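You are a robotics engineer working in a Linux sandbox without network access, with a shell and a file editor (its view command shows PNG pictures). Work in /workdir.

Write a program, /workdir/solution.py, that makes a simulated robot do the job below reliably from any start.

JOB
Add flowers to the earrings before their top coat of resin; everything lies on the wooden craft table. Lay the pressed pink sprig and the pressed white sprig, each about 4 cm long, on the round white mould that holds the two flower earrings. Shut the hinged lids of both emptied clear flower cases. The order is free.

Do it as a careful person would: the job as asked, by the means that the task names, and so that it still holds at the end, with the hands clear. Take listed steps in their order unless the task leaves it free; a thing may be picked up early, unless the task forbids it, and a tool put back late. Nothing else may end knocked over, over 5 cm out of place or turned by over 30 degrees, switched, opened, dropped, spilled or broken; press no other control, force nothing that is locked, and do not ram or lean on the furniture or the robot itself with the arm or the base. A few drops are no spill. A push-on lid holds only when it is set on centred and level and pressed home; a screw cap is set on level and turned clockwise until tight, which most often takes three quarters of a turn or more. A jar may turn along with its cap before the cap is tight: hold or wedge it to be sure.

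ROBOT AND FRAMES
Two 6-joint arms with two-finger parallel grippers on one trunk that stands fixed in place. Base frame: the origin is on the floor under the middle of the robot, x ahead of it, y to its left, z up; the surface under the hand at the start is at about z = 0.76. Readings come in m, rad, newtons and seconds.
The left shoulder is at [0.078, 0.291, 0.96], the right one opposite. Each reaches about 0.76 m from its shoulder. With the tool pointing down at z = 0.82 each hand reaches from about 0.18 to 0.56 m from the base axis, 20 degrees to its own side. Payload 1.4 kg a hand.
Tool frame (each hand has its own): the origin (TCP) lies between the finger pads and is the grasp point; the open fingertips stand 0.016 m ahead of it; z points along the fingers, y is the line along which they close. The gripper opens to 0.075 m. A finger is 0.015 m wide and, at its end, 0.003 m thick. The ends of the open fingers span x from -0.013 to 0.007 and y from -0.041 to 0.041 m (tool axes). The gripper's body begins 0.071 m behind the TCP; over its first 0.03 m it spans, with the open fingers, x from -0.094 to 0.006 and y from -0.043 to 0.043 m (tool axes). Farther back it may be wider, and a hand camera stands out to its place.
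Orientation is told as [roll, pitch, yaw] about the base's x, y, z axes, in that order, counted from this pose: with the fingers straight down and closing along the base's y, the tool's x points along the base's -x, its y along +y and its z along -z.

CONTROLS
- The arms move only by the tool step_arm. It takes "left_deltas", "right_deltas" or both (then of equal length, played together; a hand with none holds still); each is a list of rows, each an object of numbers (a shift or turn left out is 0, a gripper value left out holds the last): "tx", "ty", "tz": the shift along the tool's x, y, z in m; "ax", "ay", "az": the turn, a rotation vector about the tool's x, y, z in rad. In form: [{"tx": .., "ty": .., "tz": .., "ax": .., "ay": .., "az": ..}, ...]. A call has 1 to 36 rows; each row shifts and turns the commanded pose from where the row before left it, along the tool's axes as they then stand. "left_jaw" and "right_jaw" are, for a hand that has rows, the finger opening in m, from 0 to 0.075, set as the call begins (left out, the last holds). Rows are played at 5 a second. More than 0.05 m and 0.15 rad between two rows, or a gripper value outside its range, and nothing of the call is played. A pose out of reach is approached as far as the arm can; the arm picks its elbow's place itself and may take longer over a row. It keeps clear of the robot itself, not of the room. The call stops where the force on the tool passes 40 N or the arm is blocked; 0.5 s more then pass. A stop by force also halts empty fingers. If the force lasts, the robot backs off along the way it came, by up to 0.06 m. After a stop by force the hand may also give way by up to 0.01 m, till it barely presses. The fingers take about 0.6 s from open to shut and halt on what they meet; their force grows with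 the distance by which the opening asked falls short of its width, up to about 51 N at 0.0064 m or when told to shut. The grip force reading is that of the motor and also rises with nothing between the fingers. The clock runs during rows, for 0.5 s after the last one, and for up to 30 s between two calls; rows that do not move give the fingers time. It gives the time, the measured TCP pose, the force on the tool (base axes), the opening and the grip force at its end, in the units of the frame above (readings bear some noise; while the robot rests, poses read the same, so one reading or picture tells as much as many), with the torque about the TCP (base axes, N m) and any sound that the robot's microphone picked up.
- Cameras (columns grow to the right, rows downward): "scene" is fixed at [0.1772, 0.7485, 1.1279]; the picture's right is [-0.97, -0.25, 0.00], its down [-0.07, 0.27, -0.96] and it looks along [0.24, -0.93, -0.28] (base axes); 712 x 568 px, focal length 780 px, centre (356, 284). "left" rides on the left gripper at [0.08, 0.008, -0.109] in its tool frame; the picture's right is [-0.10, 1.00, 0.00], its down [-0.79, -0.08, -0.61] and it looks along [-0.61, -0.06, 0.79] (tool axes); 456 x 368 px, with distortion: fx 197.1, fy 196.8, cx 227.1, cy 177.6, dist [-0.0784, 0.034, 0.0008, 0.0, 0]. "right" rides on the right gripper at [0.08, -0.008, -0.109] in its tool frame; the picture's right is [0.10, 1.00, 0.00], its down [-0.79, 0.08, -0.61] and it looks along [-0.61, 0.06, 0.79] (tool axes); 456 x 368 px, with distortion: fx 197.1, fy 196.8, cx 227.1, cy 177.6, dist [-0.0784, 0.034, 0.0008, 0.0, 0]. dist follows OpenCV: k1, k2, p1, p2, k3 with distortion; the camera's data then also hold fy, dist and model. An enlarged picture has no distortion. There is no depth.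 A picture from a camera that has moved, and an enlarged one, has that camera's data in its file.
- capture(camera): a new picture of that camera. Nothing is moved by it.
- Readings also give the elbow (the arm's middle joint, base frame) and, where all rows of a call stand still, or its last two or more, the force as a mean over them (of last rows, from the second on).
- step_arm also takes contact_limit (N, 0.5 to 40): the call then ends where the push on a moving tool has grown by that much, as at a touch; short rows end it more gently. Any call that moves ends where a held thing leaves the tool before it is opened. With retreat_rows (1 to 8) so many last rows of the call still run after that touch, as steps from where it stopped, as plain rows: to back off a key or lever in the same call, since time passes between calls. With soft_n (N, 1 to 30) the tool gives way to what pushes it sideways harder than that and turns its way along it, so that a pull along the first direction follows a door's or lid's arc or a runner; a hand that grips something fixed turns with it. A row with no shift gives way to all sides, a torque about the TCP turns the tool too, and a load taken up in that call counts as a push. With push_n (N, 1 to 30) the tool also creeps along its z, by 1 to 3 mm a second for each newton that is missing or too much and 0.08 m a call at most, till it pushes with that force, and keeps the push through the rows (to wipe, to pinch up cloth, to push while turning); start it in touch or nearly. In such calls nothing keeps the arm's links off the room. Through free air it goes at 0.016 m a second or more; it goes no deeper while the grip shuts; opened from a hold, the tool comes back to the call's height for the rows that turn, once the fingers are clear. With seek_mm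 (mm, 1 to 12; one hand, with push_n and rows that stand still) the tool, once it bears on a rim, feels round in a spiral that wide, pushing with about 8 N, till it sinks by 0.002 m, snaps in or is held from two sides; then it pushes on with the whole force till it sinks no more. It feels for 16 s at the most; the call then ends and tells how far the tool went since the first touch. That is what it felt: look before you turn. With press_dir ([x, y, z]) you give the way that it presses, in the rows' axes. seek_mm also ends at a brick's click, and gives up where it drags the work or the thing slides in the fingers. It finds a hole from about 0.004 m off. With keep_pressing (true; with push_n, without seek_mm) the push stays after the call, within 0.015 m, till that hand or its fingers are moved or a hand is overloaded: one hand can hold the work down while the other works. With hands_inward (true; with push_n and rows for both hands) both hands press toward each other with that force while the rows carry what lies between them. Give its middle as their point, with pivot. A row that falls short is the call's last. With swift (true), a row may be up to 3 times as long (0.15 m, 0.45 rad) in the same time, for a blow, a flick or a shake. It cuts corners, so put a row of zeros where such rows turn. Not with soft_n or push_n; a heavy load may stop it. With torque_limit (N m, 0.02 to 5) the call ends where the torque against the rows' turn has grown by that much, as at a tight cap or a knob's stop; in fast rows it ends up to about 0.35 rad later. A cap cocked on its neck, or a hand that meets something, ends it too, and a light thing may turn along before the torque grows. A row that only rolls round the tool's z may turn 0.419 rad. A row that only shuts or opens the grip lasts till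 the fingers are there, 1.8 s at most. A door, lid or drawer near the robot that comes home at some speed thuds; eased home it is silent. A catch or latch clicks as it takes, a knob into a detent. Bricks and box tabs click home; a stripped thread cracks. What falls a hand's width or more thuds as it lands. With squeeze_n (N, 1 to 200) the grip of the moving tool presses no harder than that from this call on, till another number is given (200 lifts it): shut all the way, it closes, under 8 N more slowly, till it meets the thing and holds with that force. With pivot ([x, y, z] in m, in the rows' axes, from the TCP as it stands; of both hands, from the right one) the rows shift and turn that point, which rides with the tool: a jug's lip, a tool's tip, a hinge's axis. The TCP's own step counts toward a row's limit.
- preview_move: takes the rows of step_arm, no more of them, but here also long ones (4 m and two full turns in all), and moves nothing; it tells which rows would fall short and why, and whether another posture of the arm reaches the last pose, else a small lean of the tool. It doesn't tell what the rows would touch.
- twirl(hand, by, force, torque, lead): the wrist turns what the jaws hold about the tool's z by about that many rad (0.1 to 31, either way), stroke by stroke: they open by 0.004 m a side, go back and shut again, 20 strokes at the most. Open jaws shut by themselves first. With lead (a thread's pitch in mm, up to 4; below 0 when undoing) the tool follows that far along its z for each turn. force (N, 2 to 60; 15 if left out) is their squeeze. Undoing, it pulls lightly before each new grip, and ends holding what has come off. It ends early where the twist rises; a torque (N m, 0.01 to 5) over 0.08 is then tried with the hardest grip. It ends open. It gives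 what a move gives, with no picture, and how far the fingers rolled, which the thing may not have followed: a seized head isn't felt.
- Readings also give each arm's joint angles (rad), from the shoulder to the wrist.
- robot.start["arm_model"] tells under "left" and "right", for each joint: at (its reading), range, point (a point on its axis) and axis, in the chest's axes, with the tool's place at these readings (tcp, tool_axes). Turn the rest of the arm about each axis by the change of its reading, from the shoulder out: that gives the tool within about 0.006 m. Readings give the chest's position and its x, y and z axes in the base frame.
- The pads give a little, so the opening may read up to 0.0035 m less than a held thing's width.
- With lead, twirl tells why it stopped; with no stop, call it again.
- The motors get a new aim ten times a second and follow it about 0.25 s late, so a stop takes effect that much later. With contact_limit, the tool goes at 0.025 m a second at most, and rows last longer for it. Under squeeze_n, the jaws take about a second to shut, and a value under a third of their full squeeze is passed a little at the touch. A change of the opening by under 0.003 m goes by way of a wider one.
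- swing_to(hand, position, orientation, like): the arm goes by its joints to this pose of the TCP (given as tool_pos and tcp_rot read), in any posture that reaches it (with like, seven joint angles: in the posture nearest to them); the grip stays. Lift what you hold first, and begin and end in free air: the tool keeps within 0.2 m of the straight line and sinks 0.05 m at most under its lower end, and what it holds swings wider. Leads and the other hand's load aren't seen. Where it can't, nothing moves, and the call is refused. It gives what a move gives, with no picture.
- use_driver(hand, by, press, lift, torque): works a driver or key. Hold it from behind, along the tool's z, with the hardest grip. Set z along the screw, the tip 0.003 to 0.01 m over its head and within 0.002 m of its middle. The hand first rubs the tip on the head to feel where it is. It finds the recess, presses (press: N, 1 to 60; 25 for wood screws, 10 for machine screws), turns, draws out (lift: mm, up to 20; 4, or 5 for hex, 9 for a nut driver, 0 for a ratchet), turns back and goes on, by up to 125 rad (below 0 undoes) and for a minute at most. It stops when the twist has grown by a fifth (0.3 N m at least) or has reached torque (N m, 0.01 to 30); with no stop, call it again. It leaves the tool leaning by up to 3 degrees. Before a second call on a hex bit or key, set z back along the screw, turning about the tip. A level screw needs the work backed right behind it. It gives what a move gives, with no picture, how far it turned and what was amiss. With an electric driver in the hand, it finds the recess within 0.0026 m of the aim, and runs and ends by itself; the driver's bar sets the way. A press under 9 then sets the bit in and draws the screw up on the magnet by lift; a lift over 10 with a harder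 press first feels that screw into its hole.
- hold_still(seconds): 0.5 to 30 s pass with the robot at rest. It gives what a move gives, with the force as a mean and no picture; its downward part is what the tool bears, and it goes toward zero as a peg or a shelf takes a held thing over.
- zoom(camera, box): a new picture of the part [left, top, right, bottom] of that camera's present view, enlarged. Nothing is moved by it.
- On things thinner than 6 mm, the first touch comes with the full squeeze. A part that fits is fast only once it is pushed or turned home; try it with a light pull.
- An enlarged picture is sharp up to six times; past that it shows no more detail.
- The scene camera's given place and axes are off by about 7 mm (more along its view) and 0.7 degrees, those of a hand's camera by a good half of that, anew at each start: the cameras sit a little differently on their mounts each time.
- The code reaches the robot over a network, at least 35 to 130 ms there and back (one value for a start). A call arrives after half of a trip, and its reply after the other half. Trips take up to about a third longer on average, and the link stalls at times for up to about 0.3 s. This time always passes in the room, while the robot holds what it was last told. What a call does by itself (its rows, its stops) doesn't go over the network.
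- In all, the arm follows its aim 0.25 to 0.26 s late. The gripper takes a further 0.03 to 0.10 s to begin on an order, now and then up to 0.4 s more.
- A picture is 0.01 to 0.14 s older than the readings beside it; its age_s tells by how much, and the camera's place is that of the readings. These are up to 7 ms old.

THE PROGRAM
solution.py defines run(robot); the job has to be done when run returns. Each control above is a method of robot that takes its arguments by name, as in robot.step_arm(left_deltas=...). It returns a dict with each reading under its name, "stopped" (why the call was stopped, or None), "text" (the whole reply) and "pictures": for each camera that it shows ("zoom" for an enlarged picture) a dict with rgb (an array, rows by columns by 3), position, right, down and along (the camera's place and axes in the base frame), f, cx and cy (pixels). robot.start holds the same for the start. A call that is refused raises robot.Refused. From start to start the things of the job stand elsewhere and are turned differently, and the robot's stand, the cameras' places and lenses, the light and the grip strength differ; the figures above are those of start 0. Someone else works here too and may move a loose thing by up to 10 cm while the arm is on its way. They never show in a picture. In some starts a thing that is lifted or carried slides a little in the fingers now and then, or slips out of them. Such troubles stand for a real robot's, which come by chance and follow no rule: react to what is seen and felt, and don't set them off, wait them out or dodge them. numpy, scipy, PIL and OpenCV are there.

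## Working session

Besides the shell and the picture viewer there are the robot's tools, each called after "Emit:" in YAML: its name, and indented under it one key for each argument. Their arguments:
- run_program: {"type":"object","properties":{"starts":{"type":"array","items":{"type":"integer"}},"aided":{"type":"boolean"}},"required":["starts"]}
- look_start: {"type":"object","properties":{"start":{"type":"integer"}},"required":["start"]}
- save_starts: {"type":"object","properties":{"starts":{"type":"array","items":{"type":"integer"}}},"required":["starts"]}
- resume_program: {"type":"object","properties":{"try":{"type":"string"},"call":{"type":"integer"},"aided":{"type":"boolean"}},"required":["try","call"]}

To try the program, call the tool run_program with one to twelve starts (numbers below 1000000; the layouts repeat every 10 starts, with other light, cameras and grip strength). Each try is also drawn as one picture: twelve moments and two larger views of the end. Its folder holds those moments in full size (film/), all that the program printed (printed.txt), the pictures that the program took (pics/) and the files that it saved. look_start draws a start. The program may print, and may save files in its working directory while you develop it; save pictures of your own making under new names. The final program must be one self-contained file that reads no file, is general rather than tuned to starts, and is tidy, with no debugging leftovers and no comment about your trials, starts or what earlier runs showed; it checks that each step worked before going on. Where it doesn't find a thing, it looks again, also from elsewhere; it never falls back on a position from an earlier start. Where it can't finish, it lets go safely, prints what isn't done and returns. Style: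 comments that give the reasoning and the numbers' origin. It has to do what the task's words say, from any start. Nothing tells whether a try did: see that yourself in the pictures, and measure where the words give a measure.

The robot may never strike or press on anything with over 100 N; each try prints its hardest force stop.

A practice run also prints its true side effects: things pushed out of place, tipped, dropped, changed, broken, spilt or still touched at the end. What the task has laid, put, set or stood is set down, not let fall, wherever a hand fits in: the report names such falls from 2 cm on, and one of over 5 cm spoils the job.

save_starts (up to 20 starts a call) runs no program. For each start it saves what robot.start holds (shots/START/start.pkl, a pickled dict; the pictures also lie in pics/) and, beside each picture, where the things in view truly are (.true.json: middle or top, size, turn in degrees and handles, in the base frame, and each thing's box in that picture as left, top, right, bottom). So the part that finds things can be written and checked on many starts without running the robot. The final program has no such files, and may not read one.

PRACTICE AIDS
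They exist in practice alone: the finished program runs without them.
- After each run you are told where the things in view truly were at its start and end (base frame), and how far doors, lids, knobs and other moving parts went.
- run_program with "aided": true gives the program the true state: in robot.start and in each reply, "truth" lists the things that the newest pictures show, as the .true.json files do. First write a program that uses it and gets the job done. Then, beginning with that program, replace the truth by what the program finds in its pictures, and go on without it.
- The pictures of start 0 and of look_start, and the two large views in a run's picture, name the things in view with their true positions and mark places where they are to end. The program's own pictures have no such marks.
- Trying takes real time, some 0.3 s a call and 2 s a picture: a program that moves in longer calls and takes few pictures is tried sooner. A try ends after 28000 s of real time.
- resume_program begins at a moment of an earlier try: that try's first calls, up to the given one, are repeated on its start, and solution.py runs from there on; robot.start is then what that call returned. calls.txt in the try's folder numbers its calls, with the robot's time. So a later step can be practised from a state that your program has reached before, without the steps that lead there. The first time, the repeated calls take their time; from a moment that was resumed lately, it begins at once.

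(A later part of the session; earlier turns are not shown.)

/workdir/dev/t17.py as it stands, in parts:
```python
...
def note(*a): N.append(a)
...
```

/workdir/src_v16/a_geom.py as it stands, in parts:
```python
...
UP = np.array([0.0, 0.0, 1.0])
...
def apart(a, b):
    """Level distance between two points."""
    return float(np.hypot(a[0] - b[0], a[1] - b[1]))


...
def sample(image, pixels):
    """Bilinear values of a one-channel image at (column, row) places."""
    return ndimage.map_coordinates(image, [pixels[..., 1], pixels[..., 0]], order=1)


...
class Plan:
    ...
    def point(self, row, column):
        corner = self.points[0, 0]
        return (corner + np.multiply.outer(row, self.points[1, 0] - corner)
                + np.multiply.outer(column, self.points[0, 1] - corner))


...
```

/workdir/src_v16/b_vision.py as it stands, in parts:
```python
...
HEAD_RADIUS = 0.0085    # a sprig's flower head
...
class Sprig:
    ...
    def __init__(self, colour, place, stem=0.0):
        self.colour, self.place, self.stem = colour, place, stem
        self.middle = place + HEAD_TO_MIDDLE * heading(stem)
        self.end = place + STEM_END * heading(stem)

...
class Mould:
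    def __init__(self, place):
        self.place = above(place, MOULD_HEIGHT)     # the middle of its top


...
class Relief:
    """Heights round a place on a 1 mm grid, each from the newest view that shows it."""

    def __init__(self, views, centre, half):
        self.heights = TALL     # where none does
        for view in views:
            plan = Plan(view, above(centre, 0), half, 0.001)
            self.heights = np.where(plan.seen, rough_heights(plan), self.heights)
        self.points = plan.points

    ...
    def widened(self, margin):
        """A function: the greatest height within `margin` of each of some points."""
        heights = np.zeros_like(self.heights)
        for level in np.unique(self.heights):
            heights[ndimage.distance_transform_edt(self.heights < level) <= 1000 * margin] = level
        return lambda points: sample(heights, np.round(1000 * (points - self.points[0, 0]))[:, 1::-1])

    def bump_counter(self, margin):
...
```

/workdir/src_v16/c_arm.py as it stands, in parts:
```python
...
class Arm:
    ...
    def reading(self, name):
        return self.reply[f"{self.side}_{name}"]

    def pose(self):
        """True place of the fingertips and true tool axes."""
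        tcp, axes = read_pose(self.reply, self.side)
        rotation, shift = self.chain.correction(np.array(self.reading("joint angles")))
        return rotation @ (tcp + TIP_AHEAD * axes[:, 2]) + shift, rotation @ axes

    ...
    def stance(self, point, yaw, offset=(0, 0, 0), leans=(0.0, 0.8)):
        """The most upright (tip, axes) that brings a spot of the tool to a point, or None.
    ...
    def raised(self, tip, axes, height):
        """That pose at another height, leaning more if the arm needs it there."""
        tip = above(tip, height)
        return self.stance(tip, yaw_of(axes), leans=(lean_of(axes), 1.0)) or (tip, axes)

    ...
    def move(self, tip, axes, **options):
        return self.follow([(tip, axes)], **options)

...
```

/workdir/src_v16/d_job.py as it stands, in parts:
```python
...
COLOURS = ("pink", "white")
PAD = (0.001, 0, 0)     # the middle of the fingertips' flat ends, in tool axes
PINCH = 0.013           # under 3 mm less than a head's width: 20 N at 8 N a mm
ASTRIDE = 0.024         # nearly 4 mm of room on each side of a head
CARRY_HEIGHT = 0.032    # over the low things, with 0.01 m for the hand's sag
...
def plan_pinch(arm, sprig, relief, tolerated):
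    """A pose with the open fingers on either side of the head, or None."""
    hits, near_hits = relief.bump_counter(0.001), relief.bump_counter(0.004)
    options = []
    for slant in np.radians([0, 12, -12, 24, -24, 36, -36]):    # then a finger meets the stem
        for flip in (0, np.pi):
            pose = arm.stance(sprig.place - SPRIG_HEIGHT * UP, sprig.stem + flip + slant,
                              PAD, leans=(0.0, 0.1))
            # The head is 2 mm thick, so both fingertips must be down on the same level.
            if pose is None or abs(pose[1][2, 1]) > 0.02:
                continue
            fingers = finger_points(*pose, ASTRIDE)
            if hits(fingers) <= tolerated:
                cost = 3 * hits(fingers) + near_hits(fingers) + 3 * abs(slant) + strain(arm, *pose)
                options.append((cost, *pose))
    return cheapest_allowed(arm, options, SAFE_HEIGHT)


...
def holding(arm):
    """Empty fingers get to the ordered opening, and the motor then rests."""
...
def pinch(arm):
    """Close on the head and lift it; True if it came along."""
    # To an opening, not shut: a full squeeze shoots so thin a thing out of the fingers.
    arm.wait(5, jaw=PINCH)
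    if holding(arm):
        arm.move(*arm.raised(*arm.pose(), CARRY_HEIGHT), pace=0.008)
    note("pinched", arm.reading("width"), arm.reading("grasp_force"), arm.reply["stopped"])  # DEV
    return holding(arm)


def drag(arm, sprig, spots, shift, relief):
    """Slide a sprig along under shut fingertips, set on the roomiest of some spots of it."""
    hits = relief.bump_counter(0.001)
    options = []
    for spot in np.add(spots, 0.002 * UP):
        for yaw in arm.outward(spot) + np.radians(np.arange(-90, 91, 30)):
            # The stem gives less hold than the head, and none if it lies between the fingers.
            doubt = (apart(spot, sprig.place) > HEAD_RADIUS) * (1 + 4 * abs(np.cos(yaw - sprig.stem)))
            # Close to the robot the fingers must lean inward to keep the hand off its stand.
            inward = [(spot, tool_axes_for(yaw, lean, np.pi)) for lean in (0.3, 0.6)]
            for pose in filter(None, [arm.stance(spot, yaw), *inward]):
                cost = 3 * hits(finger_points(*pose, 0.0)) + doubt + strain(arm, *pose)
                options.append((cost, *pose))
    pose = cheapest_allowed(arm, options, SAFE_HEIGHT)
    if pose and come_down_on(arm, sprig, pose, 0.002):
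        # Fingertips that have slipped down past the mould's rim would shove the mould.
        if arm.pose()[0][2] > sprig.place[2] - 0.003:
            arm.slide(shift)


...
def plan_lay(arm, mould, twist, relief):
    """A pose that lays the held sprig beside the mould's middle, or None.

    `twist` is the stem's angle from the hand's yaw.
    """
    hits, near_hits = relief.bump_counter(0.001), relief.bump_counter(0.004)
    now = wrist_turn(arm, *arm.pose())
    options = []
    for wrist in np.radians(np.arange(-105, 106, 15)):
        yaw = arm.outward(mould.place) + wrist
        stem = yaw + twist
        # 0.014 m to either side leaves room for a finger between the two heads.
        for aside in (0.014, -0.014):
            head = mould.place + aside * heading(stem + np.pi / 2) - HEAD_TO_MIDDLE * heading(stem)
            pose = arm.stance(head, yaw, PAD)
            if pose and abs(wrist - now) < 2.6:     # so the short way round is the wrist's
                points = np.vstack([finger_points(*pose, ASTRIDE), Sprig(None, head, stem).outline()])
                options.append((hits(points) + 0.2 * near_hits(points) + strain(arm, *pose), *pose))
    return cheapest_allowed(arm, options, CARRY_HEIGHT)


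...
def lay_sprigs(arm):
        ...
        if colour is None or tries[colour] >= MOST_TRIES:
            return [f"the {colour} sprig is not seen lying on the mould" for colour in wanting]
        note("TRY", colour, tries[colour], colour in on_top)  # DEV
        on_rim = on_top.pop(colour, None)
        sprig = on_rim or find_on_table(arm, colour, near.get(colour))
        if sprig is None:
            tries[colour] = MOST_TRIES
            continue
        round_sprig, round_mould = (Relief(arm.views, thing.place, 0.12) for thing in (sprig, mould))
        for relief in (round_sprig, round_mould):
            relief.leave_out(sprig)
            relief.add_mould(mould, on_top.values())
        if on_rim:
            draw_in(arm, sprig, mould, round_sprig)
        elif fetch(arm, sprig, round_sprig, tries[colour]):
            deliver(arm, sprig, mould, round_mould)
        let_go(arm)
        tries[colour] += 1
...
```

Emit:
run_program:
  starts: [30,33,35,28]
  aided: true

```text
start 30: the program ran to its end; ended at 992 s after 861 calls; force stops 0; side effects: none; picture: runs/017_start30/film.png
truly, at the start (base frame, m): pressed sprig middle [0.289, -0.282, 0.761], turned -4.0 degrees; round silicone mould middle [0.5, -0.3, 0.765], turned -90.0 degrees; pressed sprig middle [0.442, -0.214, 0.761], turned 122.0 degrees; pink flower case lid middle [0.49, 0.105, 0.803], turned to 110.0 degrees (shut 0.0, open 125.0); white flower case lid middle [0.485, 0.205, 0.803], turned to 110.0 degrees (shut 0.0, open 125.0); white flower case middle [0.445, 0.205, 0.767], turned -90.0 degrees; pink flower case middle [0.45, 0.105, 0.767], turned -90.0 degrees; tweezers middle [0.47, -0.078, 0.764], turned 7.0 degrees; tweezer leaf middle [0.461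, -0.074, 0.764], turned to -0.0 degrees (shut 0.0, open 5.0); flower dish middle [0.455, -0.005, 0.767], turned -90.0 degrees; teardrop mould middle [0.48, 0.31, 0.764], turned -90.0 degrees; agate palette middle [0.507, -0.219, 0.763], turned -90.0 degrees; flower earring middle [0.505, -0.282, 0.769], turned -90.0 degrees; silicone spatula middle [0.581, 0.317, 0.764], turned -20.0 degrees; flower earring middle [0.502, -0.318, 0.769], turned -90.0 degrees; nozzle collar middle [0.565, -0.301, 0.779], turned 48.0 degrees
truly, at the end (base frame, m): pressed sprig middle [0.253, -0.281, 0.761], turned -43.0 degrees; round silicone mould middle [0.5, -0.3, 0.765], turned -90.0 degrees; pressed sprig middle [0.431, -0.194, 0.761], turned 22.0 degrees; pink flower case lid middle [0.49, 0.105, 0.803], turned to 110.0 degrees (shut 0.0, open 125.0); white flower case lid middle [0.485, 0.205, 0.803], turned to 110.0 degrees (shut 0.0, open 125.0); agate palette middle [0.507, -0.219, 0.763], turned -90.0 degrees; flower earring middle [0.505, -0.282, 0.769], turned -90.0 degrees; tweezers middle [0.47, -0.078, 0.764], turned 7.0 degrees; tweezer leaf middle [0.461, -0.074, 0.764], turned to -0.0 degrees (shut 0.0, open 5.0); flower earring middle [0.502, -0.318, 0.769], turned -90.0 degrees; nozzle collar middle [0.565, -0.301, 0.779], turned 48.0 degrees; flower dish middle [0.455, -0.005, 0.767], turned -90.0 degrees; resin bottle middle [0.618, -0.348, 0.78], turned 48.0 degrees; teardrop mould middle [0.48, 0.31, 0.764], turned -90.0 degrees; stir stick middle [0.66, -0.055, 0.762], turned 6.0 degrees; white flower case middle [0.445, 0.205, 0.767], turned -90.0 degrees
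truly, parts that move: pink flower case lid turns from 0 (shut) to 125 (open) degrees: 110 at the start, 110 to 110 on the way, 110 at the end; white flower case lid turns from 0 (shut) to 125 (open) degrees: 110 at the start, 110 to 110 on the way, 110 at the end; tweezer leaf turns from 0 (shut) to 5 (open) degrees: -0 at the start, -0 to -0 on the way, -0 at the end

start 33: the program ran to its end; ended at 1005 s after 894 calls; force stops 1, the hardest at 40 N; side effects: none; picture: runs/017_start33/film.png
truly, at the start (base frame, m): pressed sprig middle [0.384, -0.294, 0.761], turned 103.0 degrees; round silicone mould middle [0.5, -0.35, 0.765], turned -90.0 degrees; pressed sprig middle [0.271, -0.189, 0.761], turned 137.0 degrees; pink flower case lid middle [0.49, 0.055, 0.803], turned to 110.0 degrees (shut 0.0, open 125.0); white flower case lid middle [0.485, 0.155, 0.803], turned to 110.0 degrees (shut 0.0, open 125.0); tweezers middle [0.47, -0.128, 0.764], turned 7.0 degrees; tweezer leaf middle [0.461, -0.124, 0.764], turned to -0.0 degrees (shut 0.0, open 5.0); flower dish middle [0.455, -0.055, 0.767], turned -90.0 degrees; pink flower case middle [0.45, 0.055, 0.767], turned -90.0 degrees; white flower case middle [0.445, 0.155, 0.767], turned -90.0 degrees; agate palette middle [0.507, -0.269, 0.763], turned -90.0 degrees; flower earring middle [0.505, -0.332, 0.769], turned -90.0 degrees; flower earring middle [0.502, -0.368, 0.769], turned -90.0 degrees; teardrop mould middle [0.48, 0.26, 0.764], turned -90.0 degrees; nozzle collar middle [0.565, -0.351, 0.779], turned 48.0 degrees; stir stick middle [0.66, -0.105, 0.762], turned 6.0 degrees
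truly, at the end (base frame, m): pressed sprig middle [0.358, -0.326, 0.761], turned -6.0 degrees; round silicone mould middle [0.5, -0.35, 0.765], turned -90.0 degrees; pressed sprig middle [0.24, -0.195, 0.761], turned 144.0 degrees; pink flower case lid middle [0.49, 0.055, 0.803], turned to 110.0 degrees (shut 0.0, open 125.0); white flower case lid middle [0.485, 0.155, 0.803], turned to 110.0 degrees (shut 0.0, open 125.0); tweezers middle [0.47, -0.128, 0.764], turned 7.0 degrees; tweezer leaf middle [0.461, -0.124, 0.764], turned to -0.0 degrees (shut 0.0, open 5.0); teardrop mould middle [0.48, 0.26, 0.764], turned -90.0 degrees; flower dish middle [0.455, -0.055, 0.767], turned -90.0 degrees; white flower case middle [0.445, 0.155, 0.767], turned -90.0 degrees; agate palette middle [0.507, -0.269, 0.763], turned -90.0 degrees; flower earring middle [0.505, -0.332, 0.769], turned -90.0 degrees; flower earring middle [0.502, -0.368, 0.769], turned -90.0 degrees; pink flower case middle [0.45, 0.055, 0.767], turned -90.0 degrees; silicone spatula middle [0.581, 0.267, 0.764], turned -20.0 degrees; nozzle collar middle [0.565, -0.351, 0.779], turned 48.0 degrees
truly, parts that move: pink flower case lid turns from 0 (shut) to 125 (open) degrees: 110 at the start, 110 to 110 on the way, 110 at the end; white flower case lid turns from 0 (shut) to 125 (open) degrees: 110 at the start, 110 to 110 on the way, 110 at the end; tweezer leaf turns from 0 (shut) to 5 (open) degrees: -0 at the start, -0 to -0 on the way, -0 at the end

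start 35: the program ran to its end; ended at 884 s after 808 calls; force stops 0; side effects: none; picture: runs/017_start35/film.png
truly, at the start (base frame, m): pressed sprig middle [0.415, -0.008, 0.761], turned -43.0 degrees; round silicone mould middle [0.55, -0.25, 0.765], turned -90.0 degrees; pressed sprig middle [0.468, -0.242, 0.761], turned -81.0 degrees; pink flower case lid middle [0.54, 0.155, 0.803], turned to 110.0 degrees (shut 0.0, open 125.0); white flower case lid middle [0.535, 0.255, 0.803], turned to 110.0 degrees (shut 0.0, open 125.0); white flower case middle [0.495, 0.255, 0.767], turned -90.0 degrees; pink flower case middle [0.5, 0.155, 0.767], turned -90.0 degrees; tweezers middle [0.52, -0.028, 0.764], turned 7.0 degrees; tweezer leaf middle [0.511, -0.024, 0.764], turned to -0.0 degrees (shut 0.0, open 5.0); teardrop mould middle [0.53, 0.36, 0.764], turned -90.0 degrees; flower dish middle [0.505, 0.045, 0.767], turned -90.0 degrees; agate palette middle [0.557, -0.169, 0.763], turned -90.0 degrees; flower earring middle [0.555, -0.232, 0.769], turned -90.0 degrees; flower earring middle [0.552, -0.268, 0.769], turned -90.0 degrees; silicone spatula middle [0.631, 0.367, 0.764], turned -20.0 degrees; nozzle collar middle [0.615, -0.251, 0.779], turned 48.0 degrees
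truly, at the end (base frame, m): pressed sprig middle [0.42, -0.036, 0.761], turned 80.0 degrees; round silicone mould middle [0.55, -0.25, 0.765], turned -90.0 degrees; pressed sprig middle [0.466, -0.17, 0.761], turned 140.0 degrees; pink flower case lid middle [0.54, 0.155, 0.803], turned to 110.0 degrees (shut 0.0, open 125.0); white flower case lid middle [0.535, 0.255, 0.803], turned to 110.0 degrees (shut 0.0, open 125.0); agate palette middle [0.557, -0.169, 0.763], turned -90.0 degrees; flower earring middle [0.555, -0.232, 0.769], turned -90.0 degrees; tweezers middle [0.52, -0.028, 0.764], turned 7.0 degrees; tweezer leaf middle [0.511, -0.024, 0.764], turned to -0.0 degrees (shut 0.0, open 5.0); flower earring middle [0.552, -0.268, 0.769], turned -90.0 degrees; dried floret middle [0.503, 0.029, 0.764], turned -90.0 degrees; dried floret middle [0.492, 0.036, 0.764], turned -90.0 degrees; nozzle collar middle [0.615, -0.251, 0.779], turned 48.0 degrees; dried floret middle [0.52, 0.035, 0.764], turned -90.0 degrees; dried floret middle [0.504, 0.043, 0.764], turned -90.0 degrees; flower dish middle [0.505, 0.045, 0.767], turned -90.0 degrees
truly, parts that move: pink flower case lid turns from 0 (shut) to 125 (open) degrees: 110 at the start, 110 to 110 on the way, 110 at the end; white flower case lid turns from 0 (shut) to 125 (open) degrees: 110 at the start, 110 to 110 on the way, 110 at the end; tweezer leaf turns from 0 (shut) to 5 (open) degrees: -0 at the start, -0 to -0 on the way, -0 at the end; stop key slides from 0 (shut) to 2 (open) mm: -0 at the start, -0 to -0 on the way, -0 at the end

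start 28: the program ran to its end; ended at 845 s after 801 calls; force stops 0; side effects: none; picture: runs/017_start28/film.png
truly, at the start (base frame, m): pressed sprig middle [0.305, -0.152, 0.761], turned 121.0 degrees; round silicone mould middle [0.5, -0.3, 0.765], turned -90.0 degrees; pressed sprig middle [0.374, -0.135, 0.761], turned 152.0 degrees; pink flower case lid middle [0.49, 0.105, 0.803], turned to 110.0 degrees (shut 0.0, open 125.0); white flower case lid middle [0.485, 0.205, 0.803], turned to 110.0 degrees (shut 0.0, open 125.0); tweezers middle [0.47, -0.078, 0.764], turned 7.0 degrees; tweezer leaf middle [0.461, -0.074, 0.764], turned to -0.0 degrees (shut 0.0, open 5.0); flower dish middle [0.455, -0.005, 0.767], turned -90.0 degrees; agate palette middle [0.507, -0.219, 0.763], turned -90.0 degrees; pink flower case middle [0.45, 0.105, 0.767], turned -90.0 degrees; white flower case middle [0.445, 0.205, 0.767], turned -90.0 degrees; flower earring middle [0.505, -0.282, 0.769], turned -90.0 degrees; flower earring middle [0.502, -0.318, 0.769], turned -90.0 degrees; teardrop mould middle [0.48, 0.31, 0.764], turned -90.0 degrees; nozzle collar middle [0.565, -0.301, 0.779], turned 48.0 degrees; stir stick middle [0.66, -0.055, 0.762], turned 6.0 degrees
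truly, at the end (base frame, m): pressed sprig middle [0.358, -0.25, 0.761], turned 144.0 degrees; round silicone mould middle [0.5, -0.3, 0.765], turned -90.0 degrees; pressed sprig middle [0.405, -0.096, 0.761], turned 18.0 degrees; pink flower case lid middle [0.49, 0.105, 0.803], turned to 110.0 degrees (shut 0.0, open 125.0); white flower case lid middle [0.485, 0.205, 0.803], turned to 110.0 degrees (shut 0.0, open 125.0); tweezers middle [0.467, -0.078, 0.764], turned 8.0 degrees; tweezer leaf middle [0.458, -0.075, 0.764], turned to -0.0 degrees (shut 0.0, open 5.0); flower dish middle [0.455, -0.005, 0.767], turned -90.0 degrees; agate palette middle [0.507, -0.219, 0.763], turned -90.0 degrees; pink flower case middle [0.45, 0.105, 0.767], turned -90.0 degrees; flower earring middle [0.505, -0.282, 0.769], turned -90.0 degrees; flower earring middle [0.502, -0.318, 0.769], turned -90.0 degrees; stir stick middle [0.66, -0.055, 0.762], turned 6.0 degrees; teardrop mould middle [0.48, 0.31, 0.764], turned -90.0 degrees; white flower case middle [0.445, 0.205, 0.767], turned -90.0 degrees; nozzle collar middle [0.565, -0.301, 0.779], turned 48.0 degrees
truly, parts that move: pink flower case lid turns from 0 (shut) to 125 (open) degrees: 110 at the start, 110 to 110 on the way, 110 at the end; white flower case lid turns from 0 (shut) to 125 (open) degrees: 110 at the start, 110 to 110 on the way, 110 at the end; tweezer leaf turns from 0 (shut) to 5 (open) degrees: -0 at the start, -0 to -0 on the way, -0 at the end
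```

```bash
cd /workdir && cat > dev/ex.py <<'EOF'
import glob,sys,collections
T=collections.defaultdict(list)
for d in sys.argv[1:]:
    for l in open(d+'/out.txt'):
        if l.startswith('EXP'):
            a=l.split();T[tuple(a[2:-2])].append(round(float(a[-2])*1e4))
for k in sorted(T):
    v=sorted(T[k]);print(k,len(v),'low:',[x for x in v if x<150],'median',v[len(v)//2])
EOF
python3 dev/ex.py runs/017_*; grep -n -B7 -A3 "force" runs/017_start33/out.txt | sed 's/  */ /g' | cut -c1-250
```

```text
('0', '-0.001') 25 low: [147, 149, 149, 149] median 156
('0', '-0.003') 25 low: [127, 132, 133, 148, 149, 149, 149, 149, 149] median 153
('0', '0.001') 26 low: [129, 129, 147, 147, 148, 149, 149] median 156
('1', '-0.001') 25 low: [130, 146, 146, 147, 147, 148, 148, 148, 148] median 151
('1', '-0.003') 23 low: [130, 146, 147, 147, 147, 148, 148, 148, 148, 149] median 151
('1', '0.001') 26 low: [146, 147, 147, 148, 148, 148, 148, 148, 149, 149] median 154
262- mv ease_to r 241.1 tip [ 0.36 -0.2821 0.0173] lag [ 1.1 -4.1 5.6] [ 0.1 -0.7 0.4] F [-1.1, -1.0, 2.4] w 0.024 0.0 
263- mv ease_to r 242.5 tip [ 0.3598 -0.2811 0.0109] lag [ 0.9 -4. 6.2] [ 0.1 -0.8 0.4] F [0.5, -0.1, 2.7] w 0.024 0.0 
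264- mv ease_to r 243.9 tip [ 0.3604 -0.2809 0.004 ] lag [ 1.6 -3.8 6.2] [ 0.1 -0.7 0.5] F [0.1, -0.4, 1.9] w 0.024 0.1 
265- mv bear_down r 245.0 tip [ 0.3611 -0.2809 0.0002] lag [ 2.3 -3.8 7.4] [ 0.1 -0.8 0.4] F [0.8, -0.7, 3.5] w 0.024 0.0 
266- mv bear_down r 246.0 tip [ 0.3612 -0.2812 -0.0002] lag [ 2.4 -4.1 10.7] [ 0.1 -0.8 0.4] F [-0.2, -0.8, 6.0] w 0.0242 0.0 
267-down True [ 1.3 -0.7 -0.2]
268- mv run r 247.1 tip [ 0.3589 -0.2819 -0.0005] lag [ 0.2 -4.7 10.4] [-0.2 -0.4 0.2] F [2.09, -0.84, 5.76] w 0.0177 0.2 
269: mv run r 247.9 tip [ 0.3581 -0.2826 0.0007] lag [-0.6 -5.5 11.5] [-0.1 -0.2 0.3] F [1.13, -1.15, 8.61] w 0.013 0.1 stopped in row 1 (right hand): the force on the tool passed its limit at 40 N (the readings are from after the stop); the commande
270-EXP pink 1 -0.003 0.013 0.1
271- mv let_go r 249.2 tip [ 0.358 -0.2828 0.0006] lag [-0.1 -0.2 -0.1] [0. 0. 0.] F [-0.02, -0.19, 0.07] w 0.024 0.0 {'stops so far': '1, the hardest at 40 N'}
272- mv rise r 251.2 tip [ 0.3555 -0.2828 0.0948] lag [-2.1 0. -5.3] [ 0. 1.1 -0.1] F [3.6, 0.1, -1.7] w 0.024 0.1 {'stops so far': '1, the hardest at 40 N'}
```

```bash
cd /workdir && python3 - <<'EOF'
p='src/d_job.py'; s=open(p).read()
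s=s.replace("PAD = (0.001, 0, 0)     # the middle of the fingertips' flat ends, in tool axes\n","")
s=s.replace('''sprig.stem + flip + slant,
                              PAD, leans=(0.0, 0.1))''','''sprig.stem + flip + slant,
                              leans=(0.0, 0.1))''').replace("arm.stance(head, yaw, PAD)","arm.stance(head, yaw)")
old=s[s.index("    if holding(arm):\n        arm.move(*arm.raised(*arm.pose(), CARRY_HEIGHT)"):s.index('    note("pinched"')]
s=s.replace(old,'''    # A head is 14.5 mm wide or more; fingers closer than that have only its petals' edge.
    if not holding(arm) or arm.reading("width") < 0.0143:
        note("pinched weak", arm.reading("width"), arm.reading("grasp_force"), arm.reply["stopped"])  # DEV
        return False
    arm.move(*arm.raised(*arm.pose(), CARRY_HEIGHT), pace=0.008)
''')
s=s.replace('''            doubt = (apart(spot, sprig.place) > HEAD_RADIUS) * (1 + 4 * abs(np.cos(yaw - sprig.stem)))
''','''            doubt = on_stem * (1 + 4 * abs(np.cos(yaw - sprig.stem)))
''').replace('''    for spot in np.add(spots, 0.002 * UP):
''','''    for spot in np.add(spots, 0.002 * UP):
        on_stem = apart(spot, sprig.place) > HEAD_RADIUS
''')
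s=s.replace('''        round_sprig, round_mould = (Relief(arm.views, thing.place, 0.12) for thing in (sprig, mould))
''','''        round_sprig, round_mould = Relief(arm.views, sprig.place), Relief(arm.views, mould.place)
''')
open(p,'w').write(s)
p='src/b_vision.py'; s=open(p).read()
s=s.replace("def __init__(self, views, centre, half):","def __init__(self, views, centre, half=0.12):")
s=s.replace('''        return lambda points: sample(heights, np.round(1000 * (points - self.points[0, 0]))[:, 1::-1])
''','''        corner = self.points[0, 0]
        return lambda points: sample(heights, np.round(1000 * (points - corner))[:, 1::-1])
''')
open(p,'w').write(s)
EOF
grep -n PAD src/*.py; cat src/[abcd]_*.py | grep -v '# DEV' | awk 'length>100{print NR": "$0}'; sh dev/mk.sh; grep -h "^calib" runs/01[1-7]_*/out.txt | awk '{print $2, $(NF-1), $NF}' | sort -k2 -n | sed -n '1p;$p'; grep -c "^calib" runs/01[16]_*/out.txt | cut -d: -f2 | tr '\n' ' '; grep -h "^calib" runs/01[16]_*/out.txt | awk '{print $2}' | sort -n | uniq -c | tr '\n' ';'
```

```text
1225:                 points = np.vstack([finger_points(*pose, ASTRIDE), Sprig(None, head, stem).outline()])
Python 3.13.15
15 0.4 0.59
14 0.64 0.54
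2 2 2 2 2 2 2 2 2 2 2 2 2 2 2 2       3 13;     11 14;     18 15;
```

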